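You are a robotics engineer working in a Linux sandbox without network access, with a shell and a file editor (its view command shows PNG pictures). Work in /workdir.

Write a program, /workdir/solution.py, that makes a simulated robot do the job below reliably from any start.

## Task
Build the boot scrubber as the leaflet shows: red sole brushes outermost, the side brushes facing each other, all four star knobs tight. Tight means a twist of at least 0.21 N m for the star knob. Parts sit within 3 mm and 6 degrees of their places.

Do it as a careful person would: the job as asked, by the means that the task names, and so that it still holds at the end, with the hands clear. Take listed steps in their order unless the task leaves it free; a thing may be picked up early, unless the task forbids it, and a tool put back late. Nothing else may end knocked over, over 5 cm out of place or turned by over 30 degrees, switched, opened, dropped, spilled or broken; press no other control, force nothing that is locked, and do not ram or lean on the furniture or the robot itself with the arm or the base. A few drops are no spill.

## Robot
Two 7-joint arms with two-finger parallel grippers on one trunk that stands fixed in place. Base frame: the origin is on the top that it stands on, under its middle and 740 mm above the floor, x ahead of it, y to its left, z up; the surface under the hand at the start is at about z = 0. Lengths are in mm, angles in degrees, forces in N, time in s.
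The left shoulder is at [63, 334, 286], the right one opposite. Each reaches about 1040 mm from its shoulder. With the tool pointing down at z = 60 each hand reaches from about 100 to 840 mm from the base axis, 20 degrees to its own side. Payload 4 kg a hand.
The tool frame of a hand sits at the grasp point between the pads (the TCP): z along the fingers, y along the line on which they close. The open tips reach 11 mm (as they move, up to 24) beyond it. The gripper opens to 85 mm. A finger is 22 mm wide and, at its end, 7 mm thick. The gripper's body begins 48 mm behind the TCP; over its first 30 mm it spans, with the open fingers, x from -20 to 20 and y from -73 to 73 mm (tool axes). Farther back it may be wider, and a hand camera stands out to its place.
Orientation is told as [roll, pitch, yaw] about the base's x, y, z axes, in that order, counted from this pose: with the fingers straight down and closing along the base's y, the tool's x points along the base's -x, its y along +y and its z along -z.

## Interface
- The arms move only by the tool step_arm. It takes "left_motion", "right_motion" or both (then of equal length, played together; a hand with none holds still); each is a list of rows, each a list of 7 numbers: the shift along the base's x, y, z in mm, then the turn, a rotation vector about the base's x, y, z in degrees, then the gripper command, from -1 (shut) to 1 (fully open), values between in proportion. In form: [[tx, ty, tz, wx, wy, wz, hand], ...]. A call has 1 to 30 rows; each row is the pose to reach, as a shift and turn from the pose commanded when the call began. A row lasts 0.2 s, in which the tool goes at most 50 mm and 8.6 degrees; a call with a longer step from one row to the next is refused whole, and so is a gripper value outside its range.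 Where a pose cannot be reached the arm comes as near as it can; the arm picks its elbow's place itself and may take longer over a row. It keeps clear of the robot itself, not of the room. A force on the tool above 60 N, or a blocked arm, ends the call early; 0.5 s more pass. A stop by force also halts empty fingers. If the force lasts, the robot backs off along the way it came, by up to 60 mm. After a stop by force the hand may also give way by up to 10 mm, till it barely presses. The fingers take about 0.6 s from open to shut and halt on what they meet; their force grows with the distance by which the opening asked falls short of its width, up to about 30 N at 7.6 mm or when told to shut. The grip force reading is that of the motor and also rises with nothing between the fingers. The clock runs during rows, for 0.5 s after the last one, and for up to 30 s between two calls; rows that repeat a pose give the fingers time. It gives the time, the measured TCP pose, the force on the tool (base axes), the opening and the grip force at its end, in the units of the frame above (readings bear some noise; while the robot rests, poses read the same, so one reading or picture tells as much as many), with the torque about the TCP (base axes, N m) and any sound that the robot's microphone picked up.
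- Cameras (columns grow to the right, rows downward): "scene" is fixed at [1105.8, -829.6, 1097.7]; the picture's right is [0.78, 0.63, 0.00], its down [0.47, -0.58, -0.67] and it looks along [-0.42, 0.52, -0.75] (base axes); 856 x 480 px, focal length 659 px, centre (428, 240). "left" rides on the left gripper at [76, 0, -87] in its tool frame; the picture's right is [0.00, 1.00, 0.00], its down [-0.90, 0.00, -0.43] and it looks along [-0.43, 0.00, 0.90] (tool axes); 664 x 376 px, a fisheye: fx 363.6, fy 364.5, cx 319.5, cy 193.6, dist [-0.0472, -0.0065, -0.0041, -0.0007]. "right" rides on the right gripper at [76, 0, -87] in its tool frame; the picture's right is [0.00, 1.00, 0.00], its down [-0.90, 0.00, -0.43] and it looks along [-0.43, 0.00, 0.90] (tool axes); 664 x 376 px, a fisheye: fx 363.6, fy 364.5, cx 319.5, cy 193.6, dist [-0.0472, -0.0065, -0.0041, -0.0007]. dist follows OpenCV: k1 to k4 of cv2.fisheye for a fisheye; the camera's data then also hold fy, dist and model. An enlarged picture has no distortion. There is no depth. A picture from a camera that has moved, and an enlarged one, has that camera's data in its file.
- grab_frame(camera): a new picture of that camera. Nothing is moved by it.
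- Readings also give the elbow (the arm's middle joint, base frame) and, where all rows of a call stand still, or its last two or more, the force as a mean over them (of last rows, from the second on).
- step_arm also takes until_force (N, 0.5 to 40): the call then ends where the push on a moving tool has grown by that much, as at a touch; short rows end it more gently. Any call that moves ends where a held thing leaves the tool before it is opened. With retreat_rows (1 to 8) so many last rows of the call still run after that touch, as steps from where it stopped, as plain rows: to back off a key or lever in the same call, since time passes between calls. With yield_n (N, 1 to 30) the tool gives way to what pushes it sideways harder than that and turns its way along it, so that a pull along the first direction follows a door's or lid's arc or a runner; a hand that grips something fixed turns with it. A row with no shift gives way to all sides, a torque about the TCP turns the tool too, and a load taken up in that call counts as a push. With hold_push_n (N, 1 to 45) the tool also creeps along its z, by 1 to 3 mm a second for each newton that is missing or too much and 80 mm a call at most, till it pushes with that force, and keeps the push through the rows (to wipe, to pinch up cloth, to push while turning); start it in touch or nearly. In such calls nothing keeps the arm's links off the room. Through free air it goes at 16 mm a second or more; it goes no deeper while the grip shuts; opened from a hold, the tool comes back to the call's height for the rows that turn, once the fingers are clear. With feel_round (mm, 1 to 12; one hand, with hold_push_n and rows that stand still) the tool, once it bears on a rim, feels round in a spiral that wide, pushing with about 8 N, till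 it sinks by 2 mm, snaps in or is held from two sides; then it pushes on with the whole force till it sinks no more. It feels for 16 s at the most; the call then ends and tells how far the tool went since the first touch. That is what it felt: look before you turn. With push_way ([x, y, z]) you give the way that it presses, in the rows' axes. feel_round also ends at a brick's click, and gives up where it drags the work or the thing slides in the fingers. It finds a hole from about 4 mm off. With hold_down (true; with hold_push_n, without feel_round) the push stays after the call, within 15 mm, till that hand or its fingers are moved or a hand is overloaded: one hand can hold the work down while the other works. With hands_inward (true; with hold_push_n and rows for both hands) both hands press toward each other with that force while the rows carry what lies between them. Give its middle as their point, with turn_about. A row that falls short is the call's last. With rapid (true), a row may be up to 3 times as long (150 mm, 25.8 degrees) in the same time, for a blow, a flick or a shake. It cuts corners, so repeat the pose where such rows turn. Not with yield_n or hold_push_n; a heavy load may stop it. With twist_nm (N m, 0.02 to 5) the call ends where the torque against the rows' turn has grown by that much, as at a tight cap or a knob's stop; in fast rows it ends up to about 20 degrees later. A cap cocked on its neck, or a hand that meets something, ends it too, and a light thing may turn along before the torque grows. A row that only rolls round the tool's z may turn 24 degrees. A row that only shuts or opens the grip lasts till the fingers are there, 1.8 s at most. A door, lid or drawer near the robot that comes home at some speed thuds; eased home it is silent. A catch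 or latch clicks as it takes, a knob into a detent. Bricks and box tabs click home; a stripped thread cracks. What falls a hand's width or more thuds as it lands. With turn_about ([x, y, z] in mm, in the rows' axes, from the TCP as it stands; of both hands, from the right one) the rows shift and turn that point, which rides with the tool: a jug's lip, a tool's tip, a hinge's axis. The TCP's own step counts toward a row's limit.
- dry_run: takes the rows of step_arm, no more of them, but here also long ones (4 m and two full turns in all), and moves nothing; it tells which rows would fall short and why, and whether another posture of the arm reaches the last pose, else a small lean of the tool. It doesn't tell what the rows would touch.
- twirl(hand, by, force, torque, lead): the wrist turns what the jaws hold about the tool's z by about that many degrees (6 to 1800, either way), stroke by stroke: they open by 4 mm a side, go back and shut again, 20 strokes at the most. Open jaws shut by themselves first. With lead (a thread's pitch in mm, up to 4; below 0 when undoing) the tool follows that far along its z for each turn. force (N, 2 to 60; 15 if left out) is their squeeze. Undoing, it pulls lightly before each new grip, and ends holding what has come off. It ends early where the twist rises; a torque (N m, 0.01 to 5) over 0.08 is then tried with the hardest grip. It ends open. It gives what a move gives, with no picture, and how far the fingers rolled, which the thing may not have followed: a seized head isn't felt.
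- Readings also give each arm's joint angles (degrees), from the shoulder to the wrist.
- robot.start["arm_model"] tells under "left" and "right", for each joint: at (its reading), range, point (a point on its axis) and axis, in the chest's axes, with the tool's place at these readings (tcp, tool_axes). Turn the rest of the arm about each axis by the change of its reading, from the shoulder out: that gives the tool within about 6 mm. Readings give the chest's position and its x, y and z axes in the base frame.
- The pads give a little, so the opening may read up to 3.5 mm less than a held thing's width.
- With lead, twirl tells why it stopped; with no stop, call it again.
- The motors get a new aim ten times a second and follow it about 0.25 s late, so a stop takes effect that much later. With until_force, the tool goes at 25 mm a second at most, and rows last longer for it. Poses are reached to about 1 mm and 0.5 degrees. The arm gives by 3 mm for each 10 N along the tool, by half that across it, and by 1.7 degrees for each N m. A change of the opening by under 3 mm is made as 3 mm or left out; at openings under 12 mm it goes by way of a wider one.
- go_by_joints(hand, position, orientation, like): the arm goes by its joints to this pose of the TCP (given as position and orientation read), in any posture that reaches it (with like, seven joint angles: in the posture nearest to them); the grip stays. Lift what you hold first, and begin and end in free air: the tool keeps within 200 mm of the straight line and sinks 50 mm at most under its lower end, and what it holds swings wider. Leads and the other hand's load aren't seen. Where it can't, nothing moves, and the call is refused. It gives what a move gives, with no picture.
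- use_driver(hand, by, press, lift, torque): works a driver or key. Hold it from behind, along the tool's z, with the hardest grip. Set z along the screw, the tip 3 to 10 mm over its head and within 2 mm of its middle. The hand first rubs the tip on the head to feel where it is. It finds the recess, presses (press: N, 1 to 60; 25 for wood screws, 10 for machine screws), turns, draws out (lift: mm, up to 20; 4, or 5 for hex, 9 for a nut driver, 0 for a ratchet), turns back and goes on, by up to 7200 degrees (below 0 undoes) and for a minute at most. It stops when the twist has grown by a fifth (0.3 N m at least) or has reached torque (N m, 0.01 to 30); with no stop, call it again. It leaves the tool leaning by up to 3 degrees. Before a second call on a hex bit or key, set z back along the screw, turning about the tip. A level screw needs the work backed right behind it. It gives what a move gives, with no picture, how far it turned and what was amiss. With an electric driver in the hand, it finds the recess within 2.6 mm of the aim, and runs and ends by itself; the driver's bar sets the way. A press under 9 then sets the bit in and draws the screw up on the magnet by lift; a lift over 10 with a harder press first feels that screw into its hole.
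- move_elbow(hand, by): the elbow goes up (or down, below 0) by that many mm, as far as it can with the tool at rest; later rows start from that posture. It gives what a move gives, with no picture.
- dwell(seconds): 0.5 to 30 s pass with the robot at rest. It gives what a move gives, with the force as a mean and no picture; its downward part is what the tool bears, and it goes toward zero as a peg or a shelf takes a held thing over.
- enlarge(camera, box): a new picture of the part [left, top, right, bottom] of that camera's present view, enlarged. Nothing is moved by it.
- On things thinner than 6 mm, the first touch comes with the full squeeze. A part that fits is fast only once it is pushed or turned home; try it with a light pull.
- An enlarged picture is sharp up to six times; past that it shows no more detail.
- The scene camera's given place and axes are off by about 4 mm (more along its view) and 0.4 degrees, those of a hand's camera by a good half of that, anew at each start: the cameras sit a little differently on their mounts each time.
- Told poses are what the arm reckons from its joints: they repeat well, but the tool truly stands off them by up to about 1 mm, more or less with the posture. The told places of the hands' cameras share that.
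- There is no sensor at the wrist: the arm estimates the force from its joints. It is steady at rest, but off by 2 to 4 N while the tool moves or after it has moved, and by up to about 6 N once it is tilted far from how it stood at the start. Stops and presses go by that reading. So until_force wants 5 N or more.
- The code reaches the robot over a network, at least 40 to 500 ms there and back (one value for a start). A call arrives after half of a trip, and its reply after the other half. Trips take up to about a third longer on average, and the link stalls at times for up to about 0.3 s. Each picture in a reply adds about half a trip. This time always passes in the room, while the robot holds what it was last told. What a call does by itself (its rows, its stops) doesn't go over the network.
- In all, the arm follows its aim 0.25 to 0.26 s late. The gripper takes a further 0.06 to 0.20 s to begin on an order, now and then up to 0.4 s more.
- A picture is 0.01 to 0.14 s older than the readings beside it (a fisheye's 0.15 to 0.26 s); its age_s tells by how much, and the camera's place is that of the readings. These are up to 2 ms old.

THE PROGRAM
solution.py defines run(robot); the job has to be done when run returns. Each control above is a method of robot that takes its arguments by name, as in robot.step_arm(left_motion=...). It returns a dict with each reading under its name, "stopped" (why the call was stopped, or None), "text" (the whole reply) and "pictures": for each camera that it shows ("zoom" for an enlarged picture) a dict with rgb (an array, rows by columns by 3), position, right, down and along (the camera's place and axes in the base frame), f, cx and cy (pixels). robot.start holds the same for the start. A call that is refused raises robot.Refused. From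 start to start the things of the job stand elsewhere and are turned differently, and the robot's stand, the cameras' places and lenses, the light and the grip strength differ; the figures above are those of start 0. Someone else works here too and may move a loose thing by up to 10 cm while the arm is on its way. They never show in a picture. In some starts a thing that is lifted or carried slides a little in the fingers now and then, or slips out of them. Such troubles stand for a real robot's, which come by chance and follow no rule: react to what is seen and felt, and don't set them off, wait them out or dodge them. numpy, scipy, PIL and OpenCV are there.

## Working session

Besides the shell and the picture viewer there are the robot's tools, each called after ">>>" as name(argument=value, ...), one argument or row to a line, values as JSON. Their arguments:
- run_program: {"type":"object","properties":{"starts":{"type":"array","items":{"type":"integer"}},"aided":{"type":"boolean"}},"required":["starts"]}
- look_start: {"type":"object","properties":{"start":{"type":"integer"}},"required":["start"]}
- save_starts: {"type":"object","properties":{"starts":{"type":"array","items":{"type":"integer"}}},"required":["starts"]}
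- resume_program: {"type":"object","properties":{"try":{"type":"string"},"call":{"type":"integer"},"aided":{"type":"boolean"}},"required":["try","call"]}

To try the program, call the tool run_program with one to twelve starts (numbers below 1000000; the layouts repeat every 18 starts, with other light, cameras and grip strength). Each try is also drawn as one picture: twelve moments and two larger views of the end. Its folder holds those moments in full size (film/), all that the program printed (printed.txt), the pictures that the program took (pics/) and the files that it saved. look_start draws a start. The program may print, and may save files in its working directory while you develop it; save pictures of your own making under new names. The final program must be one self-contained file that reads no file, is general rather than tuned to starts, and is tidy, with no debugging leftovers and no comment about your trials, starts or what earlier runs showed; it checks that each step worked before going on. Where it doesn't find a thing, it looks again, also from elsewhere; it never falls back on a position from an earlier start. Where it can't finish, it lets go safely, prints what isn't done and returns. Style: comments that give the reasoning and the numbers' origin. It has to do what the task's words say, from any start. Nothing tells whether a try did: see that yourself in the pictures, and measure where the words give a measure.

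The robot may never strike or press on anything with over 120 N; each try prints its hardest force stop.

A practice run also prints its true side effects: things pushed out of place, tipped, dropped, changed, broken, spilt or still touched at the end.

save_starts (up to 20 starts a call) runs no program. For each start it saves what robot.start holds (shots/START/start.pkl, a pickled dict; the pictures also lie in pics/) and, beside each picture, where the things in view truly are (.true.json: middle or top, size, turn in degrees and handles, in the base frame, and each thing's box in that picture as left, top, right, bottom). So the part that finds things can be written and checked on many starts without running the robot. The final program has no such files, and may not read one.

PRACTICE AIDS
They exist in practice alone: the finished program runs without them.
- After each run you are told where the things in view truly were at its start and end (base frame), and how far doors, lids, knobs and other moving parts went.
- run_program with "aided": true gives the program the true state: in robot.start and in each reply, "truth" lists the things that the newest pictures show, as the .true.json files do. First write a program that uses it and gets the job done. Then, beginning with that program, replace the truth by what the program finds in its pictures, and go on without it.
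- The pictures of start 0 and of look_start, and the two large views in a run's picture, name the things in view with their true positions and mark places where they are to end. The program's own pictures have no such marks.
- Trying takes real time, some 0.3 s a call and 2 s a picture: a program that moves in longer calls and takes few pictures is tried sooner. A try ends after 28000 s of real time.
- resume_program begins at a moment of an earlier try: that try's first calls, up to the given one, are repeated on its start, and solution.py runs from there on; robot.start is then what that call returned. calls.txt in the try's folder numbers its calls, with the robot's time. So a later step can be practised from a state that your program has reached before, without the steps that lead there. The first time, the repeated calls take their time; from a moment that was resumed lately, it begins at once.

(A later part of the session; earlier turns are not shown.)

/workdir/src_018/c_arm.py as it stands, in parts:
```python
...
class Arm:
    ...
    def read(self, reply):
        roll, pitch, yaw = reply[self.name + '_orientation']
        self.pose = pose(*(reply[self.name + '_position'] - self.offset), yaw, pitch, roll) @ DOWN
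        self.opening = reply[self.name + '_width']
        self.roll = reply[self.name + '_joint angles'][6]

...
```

```bash
cd /workdir && cat src/a_model.py
```

```text
"""Builds the boot scrubber in the order of its leaflet.

Steps: four sole brushes on the pins (red outermost), two scrapers in their slots, then on the
studs two clamp bars, four sleeves, two side brushes (bristles inward) and four star knobs.

Every part goes through the same round: find it, measure it from close by, take it, measure how
it lies in the fingers, measure the plate, lower it by feel, let go, and look whether it sits.
The fits leave about 1.5 mm, so each hand camera is first calibrated on the plate.

Units: mm, degrees, N. A pose is a 4 x 4 matrix. A part's own frame has its origin in the middle
of its underside, x along its length and z up.
"""
import re
from copy import copy
from dataclasses import dataclass, replace
from functools import lru_cache
from itertools import chain, cycle, islice, product

import cv2
import numpy as np
from scipy.spatial.transform import Rotation


class Trouble(Exception):
    """A step didn't work; the message says what was seen or felt."""


# ---------------------------------------------------------------------------------- poses

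def pose(x=0.0, y=0.0, z=0.0, yaw=0.0, pitch=0.0, roll=0.0):
    T = np.eye(4)
    T[:3, :3] = Rotation.from_euler('xyz', [roll, pitch, yaw], degrees=True).as_matrix()
    T[:3, 3] = x, y, z
    return T


def motion(step):
    """The pose for a shift (3 numbers) and a rotation vector (3 numbers)."""
    T = np.eye(4)
    T[:3, :3] = Rotation.from_rotvec(step[3:6], degrees=True).as_matrix()
    T[:3, 3] = step[:3]
    return T


def steps_of(T):
    """The inverse of motion()."""
    return np.r_[T[:3, 3], Rotation.from_matrix(T[:3, :3]).as_rotvec(degrees=True)]


def inv(T):
    return np.linalg.inv(T)


def apply(T, points):
    return np.asarray(points, float) @ T[:3, :3].T + T[:3, 3]


def raised(T, dz):
    return pose(z=dz) @ T


def heading(T):
    """The turn about the vertical, read from the y axis, which a lean leaves level."""
    return np.degrees(np.arctan2(-T[0, 1], T[1, 1])) % 360


def wrapped(angle, period=360):
    return (angle + period / 2) % period - period / 2


def slant(T):
    return np.degrees(np.arccos(min(1.0, abs(T[2, 2]))))


def apart(A, B):
    """The distance between two poses, seen from above."""
    return np.linalg.norm((A - B)[:2, 3])


def box(x, y, z):
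    """Its low and its high corner, from a range for each axis; a single number means +-."""
    return np.array([(-r, r) if np.isscalar(r) else sorted(r) for r in (x, y, z)], float).T


def placed(T, boxes, margin=0.0):
    return [(T, low - margin, high + margin) for low, high in boxes]


def points_in(boxes):
    """Points at most 7 mm apart, so that no stud (8 mm) passes between them."""
    grids = [np.meshgrid(*[np.linspace(a, b, 2 + int((b - a) / 7)) for a, b in corners.T]) for corners in boxes]
    return np.vstack([np.stack(grid, -1).reshape(-1, 3) for grid in grids])


def room(points, obstacles):
    """The least gap between points and placed boxes. All is approached from above, so the
    space under a box counts as filled."""
    gaps = [np.inf]
    for T, low, high in obstacles:
        local = apply(inv(T), points)
        gaps.append(np.maximum((local - high).max(1), (low - local)[:, :2].max(1)).min())
    return min(gaps)


# ---------------------------------------------------------------------------------- the robot

DOWN = np.diag([-1.0, 1.0, -1.0, 1.0])  # the tool's axes at orientation [0, 0, 0]
LEAN = 25.5  # a hand camera looks this far off the tool's z; leant so, it looks straight down
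CAMERA = pose(75.65, 0, -86.9, pitch=-LEAN) @ pose(yaw=90)  # in the tool, as pictures tell it
FULL_OPEN = 85.0
CARRY = 162.0


def tool(x, y, z, yaw, lean=0.0):
    """A tool pose. At yaw 180 the camera is on the far side; a lean lifts the camera."""
    return pose(x, y, z, yaw, lean) @ DOWN


def tip_reach(opening):
    """How far the tips pass the TCP: they swing on 57 mm links, from 11 mm (open) to 24 mm."""
    return np.sqrt(57.0 ** 2 - ((opening - 12.4) / 2) ** 2) - 33.0


def finger_boxes(opening):
    """The palm and, on each side, the pad, its backing and the links, as the other hand's
    camera shows them."""
    tip, half = tip_reach(opening), opening / 2
    steps = ((11, 0, 7, 0), (8, 0, 14, 7), (18, -2, 14, 40), (13, 0, 33, 48))
    return [box(20, 40, (-80, -48)), box(20, 73, (-80, -68))] + [
        box(x, (side * (half + inner), side * (half + outer)), (-70, tip - back))
        for side in (-1, 1) for x, inner, outer, back in steps]


@lru_cache
def hand_points(opening):
    """The fingers, and behind them the gripper's body with the camera."""
    return points_in(finger_boxes(opening) + [box((-45, 100), 73, (-80, -78))])


# ---------------------------------------------------------------------------------- the parts
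# An edge model has one row for each point: place (3), outward normal (3), sign, weight. Sign 1
# means brighter inside the outline, -1 darker, 0 either. All sizes were measured in enlarged
# pictures of the parts.

FLOOR = 5.0  # of the trays


def circle(x, y, z, radius, sign, weight=1.0, count=20):
    a = np.arange(count) * 2 * np.pi / count
    return np.array([[x + radius * c, y + radius * s, z, c, s, 0, sign, weight]
                     for c, s in zip(np.cos(a), np.sin(a))])


def line(start, end, z, sign, weight=1.0, spacing=4.0):
    """Points along an edge that has the outside on its right."""
    start, way = np.array(start, float), np.subtract(end, start)
    length = np.linalg.norm(way)
    count = max(2, round(length / spacing))
    return np.array([[*(start + way * (k + 0.5) / count), z, way[1] / length, -way[0] / length, 0,
                      sign, weight] for k in range(count)])


def rectangle(length, width, z, sign, weight=1.0, spacing=4.0, end_spacing=2.0):
    a, b = length / 2, width / 2
    return np.vstack([line((-a, -b), (a, -b), z, sign, weight, spacing),
                      line((a, b), (-a, b), z, sign, weight, spacing),
                      line((a, 1 - b), (a, b - 1), z, sign, weight, end_spacing),
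                      line((-a, b - 1), (-a, 1 - b), z, sign, weight, end_spacing)])


def star(tip, notch, z, sign):
    """The outline of the knob's seven lobes."""
    corners = [(r * np.cos(k * np.pi / 7), r * np.sin(k * np.pi / 7))
               for k, r in enumerate([tip, notch] * 7 + [tip])]
    return np.vstack([line(a, b, z, sign, spacing=2.0) for a, b in zip(corners, corners[1:])])


def bar(length, width, z, hole_x, hole_radius):
    return np.vstack([rectangle(length, width, z, 1),
                      circle(-hole_x, 0, z, hole_radius, -1), circle(hole_x, 0, z, hole_radius, -1)])


@dataclass(eq=False)
class Kind:
    name: str
    edges: np.ndarray
    boxes: list          # its body, then its bristles
    period: float        # it looks the same after this turn; 0 if at any turn
    tips: float          # how far over its underside the finger tips end
    offset: float = 0.0  # the pads take it this far toward the camera's end, to show that end
    rest: float = FLOOR  # height of its underside where it waits
    leans: tuple = (LEAN, 33.0, 15.0, 40.0)  # the others serve where the first is out of reach
    quality: float = 0.7  # this share of its outline must lie on edges

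    def __post_init__(self):
        self.low, self.high = np.min(self.boxes, (0, 1)), np.max(self.boxes, (0, 1))
        self.width = self.high[1] - self.low[1]
        self.top = float(np.median(self.edges[:, 2]))  # height of the face whose edges are measured
        self.round = self.period < 90


RED = Kind('red sole brush', bar(209.7, 27.7, 14, 93, 3.8),
           [box(105, 14, (0, 14)), box(78, 11, (14, 38))], 180, tips=2.5, offset=14)
BLACK = replace(RED, name='black sole brush')
SCRAPER = Kind('scraper bar', rectangle(128.6, 4.2, 44, 1, end_spacing=0.4),
               [box(65, 2.5, (0, 44))], 180, tips=18, offset=5)
CLAMP = Kind('clamp bar', bar(225.4, 23.4, 8, 100, 5.1), [box(113, 12, (0, 8))], 180,
             tips=-4, offset=16, rest=13)
SLEEVE = Kind('spacer sleeve', np.vstack([circle(0, 0, 30, 9.9, 0, count=36), circle(0, 0, 30, 4.5, -1)]),
              [box(10, 10, (0, 30))], 0, tips=9, offset=3)
SIDE = Kind('side brush', bar(225.7, 29.7, 36, 100, 4.9),
            [box(113, 15, (0, 36)), box(85, (15, 49), (3, 33))], 360, tips=9, offset=22)
KNOB = Kind('star knob', star(14.9, 12.7, 18, 0), [box(16, 16, (0, 18))], 360 / 7, tips=4,
            leans=(0.0,), quality=0.55)

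# The plate's frame lies on the table, with x along the rows of pins.
PLATE_TOP, PIN_TOP, SLOT_TOP, STUD_TOP, BRISTLE_TOP = 9.0, 19.0, 30.0, 105.0, 47.0
STUDS = [(x, y) for y in (93, -93) for x in (100, -100)]
PINS = [(x, y) for x in (69, 23, -23, -69) for y in (-93, 93)]
PIN_EDGES = np.vstack([circle(x, y, PIN_TOP, 2.2, 1, count=12) for x, y in PINS])
STUD_EDGES = np.vstack([circle(x, y, STUD_TOP, 3.05, 1) for x, y in STUDS])
# Before a side brush's wood a stud's top may be dull or bright, but its chamfer is always darker.
STUB_EDGES = np.vstack([np.vstack([circle(x, y, STUD_TOP, 3.05, 0), circle(x, y, STUD_TOP - 0.8, 3.9, -1)])
                        for x, y in STUDS])
STUD_BOXES = [box((x - 4, x + 4), (y - 4, y + 4), (0, STUD_TOP)) for x, y in STUDS]
PLATE = Kind('plate', rectangle(270, 240, 7.7, -1, spacing=10, end_spacing=10),
             [box(135, 120, (0, PLATE_TOP))] + STUD_BOXES
             + [box((x - 3, x + 3), (y - 3, y + 3), (0, PIN_TOP)) for x, y in PINS]
             + [box((116 * i, 130 * i), (54 * j, 70 * j), (0, SLOT_TOP)) for i in (-1, 1) for j in (-1, 1)],
             180, tips=0)


@dataclass(eq=False)
class Seat:
    kind: Kind
    pose: np.ndarray     # in the plate's frame
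    entry: float         # height of the underside at which it meets its pins, slots or studs
    release: float = 0.0  # the fingers let go this far over the seat


# The leaflet's steps. Each height is the one before plus that part's thickness. The fingers must
# stay over the sole bristles, so clamp bars and sleeves slide the last bit down their studs.
SEATS = (
    [Seat(kind, pose(x, 0, 9, 90), PIN_TOP)
     for kind, x in ((RED, 69), (BLACK, 23), (BLACK, -23), (RED, -69))]
    + [Seat(SCRAPER, pose(x, 0, 9, 90), SLOT_TOP) for x in (123, -123)]
    + [Seat(CLAMP, pose(0, y, 23), STUD_TOP, BRISTLE_TOP + 2 - CLAMP.tips - 23) for y in (-93, 93)]
    + [Seat(SLEEVE, pose(x, y, 31), STUD_TOP, BRISTLE_TOP + 2 - SLEEVE.tips - 31) for x, y in STUDS]
    + [Seat(SIDE, pose(0, y, 61, yaw), STUD_TOP) for y, yaw in ((-93, 0), (93, 180))]
    + [Seat(KNOB, pose(x, y, 97), STUD_TOP) for x, y in STUDS])
```

```bash
cd /workdir && cat src/b_vision.py; cat l.sh h.sh; ls runs dev
```

```text
# ---------------------------------------------------------------------------------- seeing

def told_camera(shot):
    T = np.eye(4)
    T[:3] = np.c_[shot['right'], shot['down'], shot['along'], shot['position']]
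    return motion(steps_of(T))  # squares the rounded axes


class Picture:
    """An undistorted picture with its camera's pose and the boxes that block its view."""

    def __init__(self, shot, correction=np.eye(4), blocks=()):
        self.told = told_camera(shot)
        self.camera = self.told @ correction
        self.f, self.centre = shot['f'], np.array([shot['cx'], shot['cy']]) - 0.5
        self.image = cv2.GaussianBlur(shot['rgb'].astype(np.float32), (0, 0), 0.7)
        self.blocks = list(blocks)

    def behind(self, blocks):
        """The same picture with more that blocks the view."""
        other = copy(self)
        other.blocks = self.blocks + blocks
        return other

    def project(self, points, camera=None):
        q = apply(inv(self.camera if camera is None else camera), points)
        return q[..., :2] / np.maximum(q[..., 2:], 1.0) * self.f + self.centre

    def on_level(self, pixels, z):
        """Where the rays through these pixels meet the height z."""
        flat = (np.asarray(pixels, float) - self.centre) / self.f
        rays = np.c_[flat, np.ones(len(flat))] @ self.camera[:3, :3].T
        return self.camera[:3, 3] + rays * (z - self.camera[2, 3]) / np.minimum(rays[:, 2:], -0.2)

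    def sample(self, pixels):
        pixels = pixels.astype(np.float32)
        return cv2.remap(self.image, pixels[..., 0], pixels[..., 1], cv2.INTER_LINEAR,
                         borderMode=cv2.BORDER_REPLICATE)

    def shows(self, points):
        pixels = self.project(points)
        seen = np.all((pixels > 4) & (pixels < np.array(self.image.shape[1::-1]) - 5), axis=-1)
        for T, low, high in self.blocks:
            eye = apply(inv(T), self.camera[:3, 3])
            way = apply(inv(T), points) - eye + 1e-9
            a, b = (low - eye) / way, (high - eye) / way
            enter, leave = np.minimum(a, b).max(-1), np.maximum(a, b).min(-1)
            seen &= ~((enter < leave) & (enter < 1) & (leave > 0))
        return seen

    def patch(self, T, xs, ys, z):
        """The colours (one row each) on a grid in the frame T, as far as it is in view."""
        grid = np.stack(np.meshgrid(np.linspace(*xs, 40), np.linspace(*ys, 9), [z]), -1)
        points = apply(T, grid[:, :, 0])
        return self.sample(self.project(points))[self.shows(points)]


def edge_hits(picture, T, edges, reach):
    """For each model point in view, the best edge within reach (mm) across the outline.

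    Returns the model's rows, the pixels found, the normals in the picture and the weights.
    """
    points = apply(T, edges[:, :3])
    seen = picture.shows(points)
    edges, points = edges[seen], points[seen]
    if not len(edges):
        return edges, np.zeros((0, 2)), np.zeros((0, 2)), np.zeros(0)
    at = picture.project(points)
    along = picture.project(points + np.cross([0, 0, 1], edges[:, 3:6]) @ T[:3, :3].T) - at
    out = picture.project(points + edges[:, 3:6] @ T[:3, :3].T) - at
    normal = along[:, ::-1] * [1, -1] / np.linalg.norm(along, axis=1)[:, None]
    normal *= np.sign(np.sum(normal * out, 1))[:, None]
    span = max(2.5, reach * np.median(np.linalg.norm(along, axis=1)))
    offsets = np.arange(-np.ceil(span) - 1, np.ceil(span) + 1.1, 0.5)
    profile = picture.sample(at[:, None] + offsets[:, None] * normal[:, None])
    change = profile[:, :-4] - profile[:, 4:]  # inside less outside, 2 pixels apart
    offsets = offsets[2:-2]
    strength = np.linalg.norm(change, axis=2)
    strength[edges[:, 6:7] * change[..., 0] < 0] = 0  # red tells wood and steel from tray and plate
    peak = np.zeros_like(strength, bool)
    peak[:, 1:-1] = (strength[:, 1:-1] >= strength[:, :-2]) & (strength[:, 1:-1] > strength[:, 2:])
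    # The root and the window keep a strong edge nearby from outbidding a fair one at the place.
    k = np.argmax(peak * np.sqrt(strength) * np.exp(-(offsets / span) ** 2), 1)
    k, rows = k.clip(1, len(offsets) - 2), np.arange(len(edges))
    before, best, after = (strength[rows, k + d] for d in (-1, 0, 1))
    shift = offsets[k] + (0.25 * (after - before) / (2 * best - before - after + 1e-6)).clip(-1, 1)
    contrast = best / (profile[rows, k + 2].max(1) + 30)
    weight = edges[:, 7] * peak[rows, k] * np.clip((contrast - 0.04) / 0.08, 0, 1)
    return edges, at + shift[:, None] * normal, normal, weight


def misses(picture, T, hits, camera=None):
    edges, found, normal, _ = hits
    return np.sum((picture.project(apply(T, edges[:, :3]), camera) - found) * normal, 1)


def solve(residuals, x, spread, weight, scale):
    """Gauss-Newton on pixel residuals; those beyond scale fade, and x is held to 0 by spread."""
    for _ in range(4):
        r = residuals(x)
        J = np.array([(residuals(x + 0.01 * unit) - r) / 0.01 for unit in np.eye(len(x))]).T
        w = weight / (1 + (r / scale) ** 2) ** 2
        prior = 1 / np.square(spread)
        x = x - np.linalg.solve(J.T @ (J * w[:, None]) + np.diag(prior), J.T @ (w * r) + prior * x)
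    return x


def agreement(picture, T, edges):
    """The share of the model's points in view that lie on an edge, and the share in view.

    A bar's long sides still match when it is shifted along them, so its ends and holes are
    counted apart, and the lower share holds.
    """
    hits = rows, _, _, weight = edge_hits(picture, T, edges, 0.6)
    ends = np.abs(rows[:, 4]) < 1
    if ends.sum() < 5:
        return 0.0, 0.0
    size = picture.f / np.linalg.norm(T[:3, 3] - picture.camera[:3, 3])  # pixels for each mm
    miss, sign = misses(picture, T, hits), rows[:, 6]
    glare = np.clip(weight @ (miss * sign) / (weight @ sign ** 2 + 1), -1, 1)
    good = weight * (np.abs(miss - glare * sign) < max(0.9, 0.35 * size))
    return min(good.sum() / rows[:, 7].sum(), good[ends].sum() / rows[ends, 7].sum()), \
        len(rows) / len(edges)


def fit(picture, guess, edges, spread, reach=4.0):
    """Moves the model onto the picture's edges; spread tells how sure the guess is, by axis.
    The seventh unknown is the glare, by which all that is bright grows, up to about a pixel."""
    x = np.zeros(7)
    size = picture.f / np.linalg.norm(guess[:3, 3] - picture.camera[:3, 3])
    for span in (reach, 0.6 * reach, 0.3 * reach, 0.8, 0.6):
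        hits = edge_hits(picture, guess @ motion(x), edges, span)
        x = solve(lambda x: misses(picture, guess @ motion(x), hits) + x[6] * hits[0][:, 6], x,
                  (*spread, 0.3), hits[3], max(0.8, 0.7 * span * size))
    return guess @ motion(x)


def best_fit(picture, guesses, edges, spread):
    """The best of the fits from several guesses, with its agreement; the first wins near ties.
    The first guess itself takes part, since a fit may stray to other edges."""
    fits = [fit(picture, guess, edges, spread, 3.0) for guess in guesses] + guesses[:1]
    quality = np.array([agreement(picture, T, edges)[0] for T in fits])
    best = np.argmax(quality + 0.05 * (np.arange(len(fits)) == 0))
    return fits[best], quality[best]


def matches(picture, kind, z, count):
    """Rough poses for a part with its underside at z: where its outline best meets the edges
    of the picture, redrawn as a plan of that height."""
    cell = 1.0 if kind.round else 2.0 if kind is PLATE else 1.5
    h, w = picture.image.shape[:2]
    corners = picture.on_level([(0, 0), (w, 0), (0, h), (w, h)], z + kind.top)[:, :2]
    low = np.maximum(corners.min(0), [100, -800])  # the top within the arms' reach
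    high = np.minimum(corners.max(0), [950, 800])
    xs, ys = (np.arange(a, b, cell) for a, b in zip(low, high))
    plan = np.stack(np.meshgrid(xs, ys, [z + kind.top], indexing='ij'), -1)[:, :, 0]
    image = cv2.GaussianBlur(picture.sample(picture.project(plan)), (0, 0), 0.7)
    slope = (np.gradient(image, axis=0) + 1j * np.gradient(image, axis=1)) \
        / (image.max(2, keepdims=True) + 30) * picture.shows(plan)[..., None]
    signed = slope[..., 0] / np.hypot(np.abs(slope[..., 0]), 0.04)
    unsigned = np.sum(slope ** 2, 2) / (np.sum(np.abs(slope) ** 2, 2) + 0.04 ** 2)
    shape = [cv2.getOptimalDFTSize(n + int(kind.high[0] / cell)) for n in signed.shape]
    spectra = [np.fft.fft2(a.astype(np.complex64), shape) for a in (signed, unsigned)]
    # In a bar's plan its long sides count least: any two parallel lines would match them.
    weight = np.where((np.abs(kind.edges[:, 4]) == 1) & (kind is not PLATE), 0.5, 1.0)
    turn = np.degrees(2.5 * cell / kind.high[0])  # the step that moves its ends by 2.5 cells
    best, best_yaw = np.full(signed.shape, -np.inf), np.zeros(signed.shape)
    for yaw in np.arange(0, min(kind.period, 180) or 1, min(turn, 10)):
        R = pose(yaw=yaw)[:2, :2]
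        i, j = np.round(kind.edges[:, :2] @ R.T / cell).astype(int).T
        normal = (kind.edges[:, 3:5] @ R.T) @ [1, 1j]
        sign, total = kind.edges[:, 6], 0
        for spectrum, values in zip(spectra, (-sign * normal, (sign == 0) * normal ** 2)):
            if np.any(values):
                template = np.zeros(shape, np.complex64)
                np.add.at(template, (i, j), values * weight)
                total = total + spectrum * np.conj(np.fft.fft2(template))
        score = np.fft.ifft2(total).real[:len(xs), :len(ys)]
        best_yaw[score > best] = yaw
        best = np.maximum(best, score)
    found = []
    for _ in range(count):
        i, j = np.unravel_index(np.argmax(best), best.shape)
        found.append(pose(xs[i], ys[j], z, best_yaw[i, j]))
        offset = (plan[..., :2] - [xs[i], ys[j]]) @ found[-1][:2, :2]
        best[(np.abs(offset[..., 0]) < max(15, 0.5 * kind.high[0])) & (np.abs(offset[..., 1]) < 15)] = -np.inf
    return found


def looks_like(picture, kind, T):
    """Whether the colours on a fitted outline are those of the part. Ratios count most, since
    exposure and tint vary."""
    def colour(xs, ys, z=kind.top, statistic=np.median):
        colours = picture.patch(T, xs, ys, z)
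        return statistic(colours, 0) + 1 if len(colours) > 20 else np.full(3, np.nan)

    half_x, half_y = (0.5 if kind is KNOB else 0.6) * kind.boxes[0][1, :2]
    r, g, b = colour((-half_x, half_x), (-half_y, half_y))
    if kind is PLATE:
        return g > 0.98 * r and g > 1.08 * b
    if kind in (RED, BLACK):
        r, g, b = colour((-60, 60), (-7, 7), 28, np.mean)
        wood = np.nanmax([colour((80, 87), (-10, 10)), colour((-87, -80), (-10, 10)), [1] * 3], 0)
        is_red = r / g > 1.3 * wood[0] / wood[1]
        return wood[0] > 1.25 * wood[2] and g < 0.6 * wood[1] and is_red == (kind is RED)
    if kind is SIDE:
        return r > 1.35 * b
    if kind is SCRAPER:  # a bright strip on its own, unlike the leaflet's margin
        beside = max(colour((-50, 50), ys)[2] for ys in ((5, 9), (-9, -5)))
        return r < 1.35 * b and not beside > 0.8 * b
    if kind is CLAMP:
        return 0.8 * b < r < 1.35 * b and g > 100
    grain = colour((-half_x, half_x), (-half_y, half_y), statistic=np.std)[0]  # bristles have much
    return max(r, g, b) < 150 and 0.7 * b < r < 1.4 * b and (kind is SLEEVE or grain < 0.2 * r)


def bristles_to_plus_y(picture, T):
    """Turns a side brush's frame so that its bristles, the streaky side, point to +y."""
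    def streaks(side):
        points = apply(T, [[[x, side * y, 30] for x in np.arange(-60, 60, 0.5)] for y in (24, 32, 40)])
        change = np.abs(np.diff(picture.sample(picture.project(points))[..., 0]))
        seen = picture.shows(points)[:, 1:]
        return np.median(change[seen]) if seen.sum() > 50 else 0.0
    return T if streaks(1) > streaks(-1) else T @ pose(yaw=180)


def detect(picture, kind, level):
    """The poses of the parts of this kind that lie at about that height, the clearest first."""
    # A long part tells its height by its size, and one with holes also its tilt.
    spread = (10, 10, 2, 0.1, 0.1, 10) if kind.round else (10, 10, 8, 0.1, 0.1 if kind is SCRAPER else 3, 5)
    found = []
    for guess in matches(picture, kind, level, 10):
        T = fit(picture, guess, kind.edges, spread, 2.0 if kind.round else 4.0)
        quality, share = agreement(picture, T, kind.edges)
        if share > 0.5 and quality > kind.quality and looks_like(picture, kind, T):
            if kind.round:  # its chamfer makes it look larger in some lights, so the level holds
                top = picture.project(apply(T, [[0, 0, kind.top]]))
                T = pose(*picture.on_level(top, level + kind.top)[0, :2], level, heading(T))
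            found.append((quality, bristles_to_plus_y(picture, T) if kind is SIDE else T))
    return distinct([T for _, T in sorted(found, key=lambda pair: -pair[0])])


def distinct(poses):
    """Of poses that must mean the same part, the first."""
    return [T for k, T in enumerate(poses) if all(apart(T, other) > 18 for other in poses[:k])]


def calibrated(views, plate):
    """The error of a camera's mount, and the plate's pose, that explain all these views."""
    def residuals(x):
        return np.concatenate([misses(picture, plate @ pose(*x[6:8], 0, x[8]), hits,
                                      picture.told @ motion(x[:6])) for picture, hits in views])
    weight = np.concatenate([hits[3] for _, hits in views])
    x = np.zeros(9)
    for scale in (30.0, 5.0, 1.0):
        x = solve(residuals, x, (3, 3, 5, 0.4, 0.4, 0.4, 30, 30, 5), weight, scale)
    return motion(x[:6]), plate @ pose(*x[6:8], 0, x[8]), np.median(np.abs(residuals(x)))
#!/bin/sh
# l.sh run pattern before after
grep -B${3:-5} -A${4:-5} -m${5:-1} -E "$2" runs/$1/log.txt | sed -e 's/  */ /g; s/\[ /[/g; s/step_ //; s/on plate //; s/spacer //g; s/ q7 -\?[0-9]*//; s/\] \[[-0-9., ]*\] w/] w/' | cut -c1-${6:-190}
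#!/bin/sh
# h.sh run seat : held lines and troubles for one seat
awk -v s="#$2]" '/>> install/{f=index($0,s)} f' runs/$1/log.txt | grep -E "${3:-HELD|!!|sits}" | grep -v '!! mount.*\(slid\|slipped\|as it was\)' | sed -e 's/  */ /g; s/\[ /[/g; s/step_ //; s/on plate //; s/HELD [a-z ]*pic//; s/slide //; s/ q7 -\?[0-9]*//; s/\] \[[-0-9., ]*\] w/] w/; s/-0\.0 /0 /g; s/-\?0\. /0 /g' | cut -c1-${4:-150}
dev:
_resume.py
ba.py
debug.py
exp1.py
exp2.py
lib0.py
mkresume.py
ms.py
off.py
src_v2
stop6.py
sub.py
t1.py
t10.py
t11.py
t12.py
t13.py
t14.py
t15.py
t16.py
t17.py
t18.py
t19.py
t2.py
t20.py
t21.py
t22.py
t23.py
t24.py
t25.py
t26.py
t27.py
t3.py
t4.py
t5.py
t6.py
t7.py
t8.py
t9.py
x_drop.py
x_knob.py

runs:
002_start3
003_start3
004_start0
004_start3
004_start6
005_start3
006_start2
006_start3
006_start6
007_start1
007_start2
007_start3
007_start6
008_start1
009_start1
010_start1
011_start1
012_start0
012_start2
012_start3
012_start4
012_start5
012_start6
012_start7
012_start8
013_start0
013_start1
013_start2
013_start3
013_start4
013_start5
014_start10
014_start11
014_start12
014_start13
014_start14
014_start15
014_start16
014_start17
014_start3
014_start5
014_start7
014_start9
015_start10
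015_start17
016_start18
016_start20
016_start21
016_start23
016_start25
016_start27
016_start31
016_start35
017_start25
018_start36
018_start37
018_start38
018_start39
018_start40
018_start41
018_start42
018_start43
018_start44
018_start45
```

```bash
cd /workdir && ./build.sh dev/debug.py && cat dev/stop6.py && python3 - <<'E'
import ast,re
src=open('/workdir/src/a_model.py').read()+open('/workdir/src/b_vision.py').read()+open('/workdir/src/c_arm.py').read()+open('/workdir/src/d_job.py').read()
t=ast.parse(src)
names=[n.id for n in ast.walk(t) if isinstance(n,ast.Name) and isinstance(n.ctx,ast.Load)]+[n.attr for n in ast.walk(t) if isinstance(n,ast.Attribute) and isinstance(n.ctx,ast.Load)]
for n in ast.walk(t):
    if isinstance(n,(ast.FunctionDef,ast.ClassDef)) and n.name not in names: print('unused def',n.name)
    if isinstance(n,ast.Name) and isinstance(n.ctx,ast.Store) and n.id not in names: print('unused var',n.id,n.lineno)
    if isinstance(n,ast.Attribute) and isinstance(n.ctx,ast.Store) and n.attr not in names: print('unused attr',n.attr,n.lineno)
    if isinstance(n,(ast.Import,ast.ImportFrom)):
        for a in n.names:
            if (a.asname or a.name) not in names: print('unused import',a.name)
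import builtins
defined=set(dir(builtins))
for n in ast.walk(t):
    if isinstance(n,(ast.FunctionDef,ast.ClassDef)): defined.add(n.name)
    if isinstance(n,ast.Name) and isinstance(n.ctx,ast.Store): defined.add(n.id)
    if isinstance(n,ast.arg): defined.add(n.arg)
    if isinstance(n,ast.ExceptHandler) and n.name: defined.add(n.name)
    if isinstance(n,(ast.Import,ast.ImportFrom)):
        for a in n.names: defined.add(a.asname or a.name)
for n in ast.walk(t):
    if isinstance(n,ast.Name) and n.id not in defined: print('undefined',n.id,n.lineno)
print([ (i+1,len(l)) for i,l in enumerate(src.split('\n')) if len(l)>110])
E
```

```text
1382 solution.py

_inst = Job.install
def _i6(self, seat):
    if len(self.done) >= 6: raise SystemExit
    return _inst(self, seat)
Job.install = _i6
unused def run
unused def __post_init__
unused def __init__
unused def __init__
unused def __init__
unused var _ 351
unused var _ 434
unused var _ 345
unused var _ 366
unused var _ 366
unused var _ 571
unused var _ 1186
unused var _ 1255
unused var _ 825
unused var _ 1017
unused var _ 859
unused var _ 492
unused var _ 505
unused var _ 730
[(91, 112), (897, 112), (974, 111), (1224, 114)]
```

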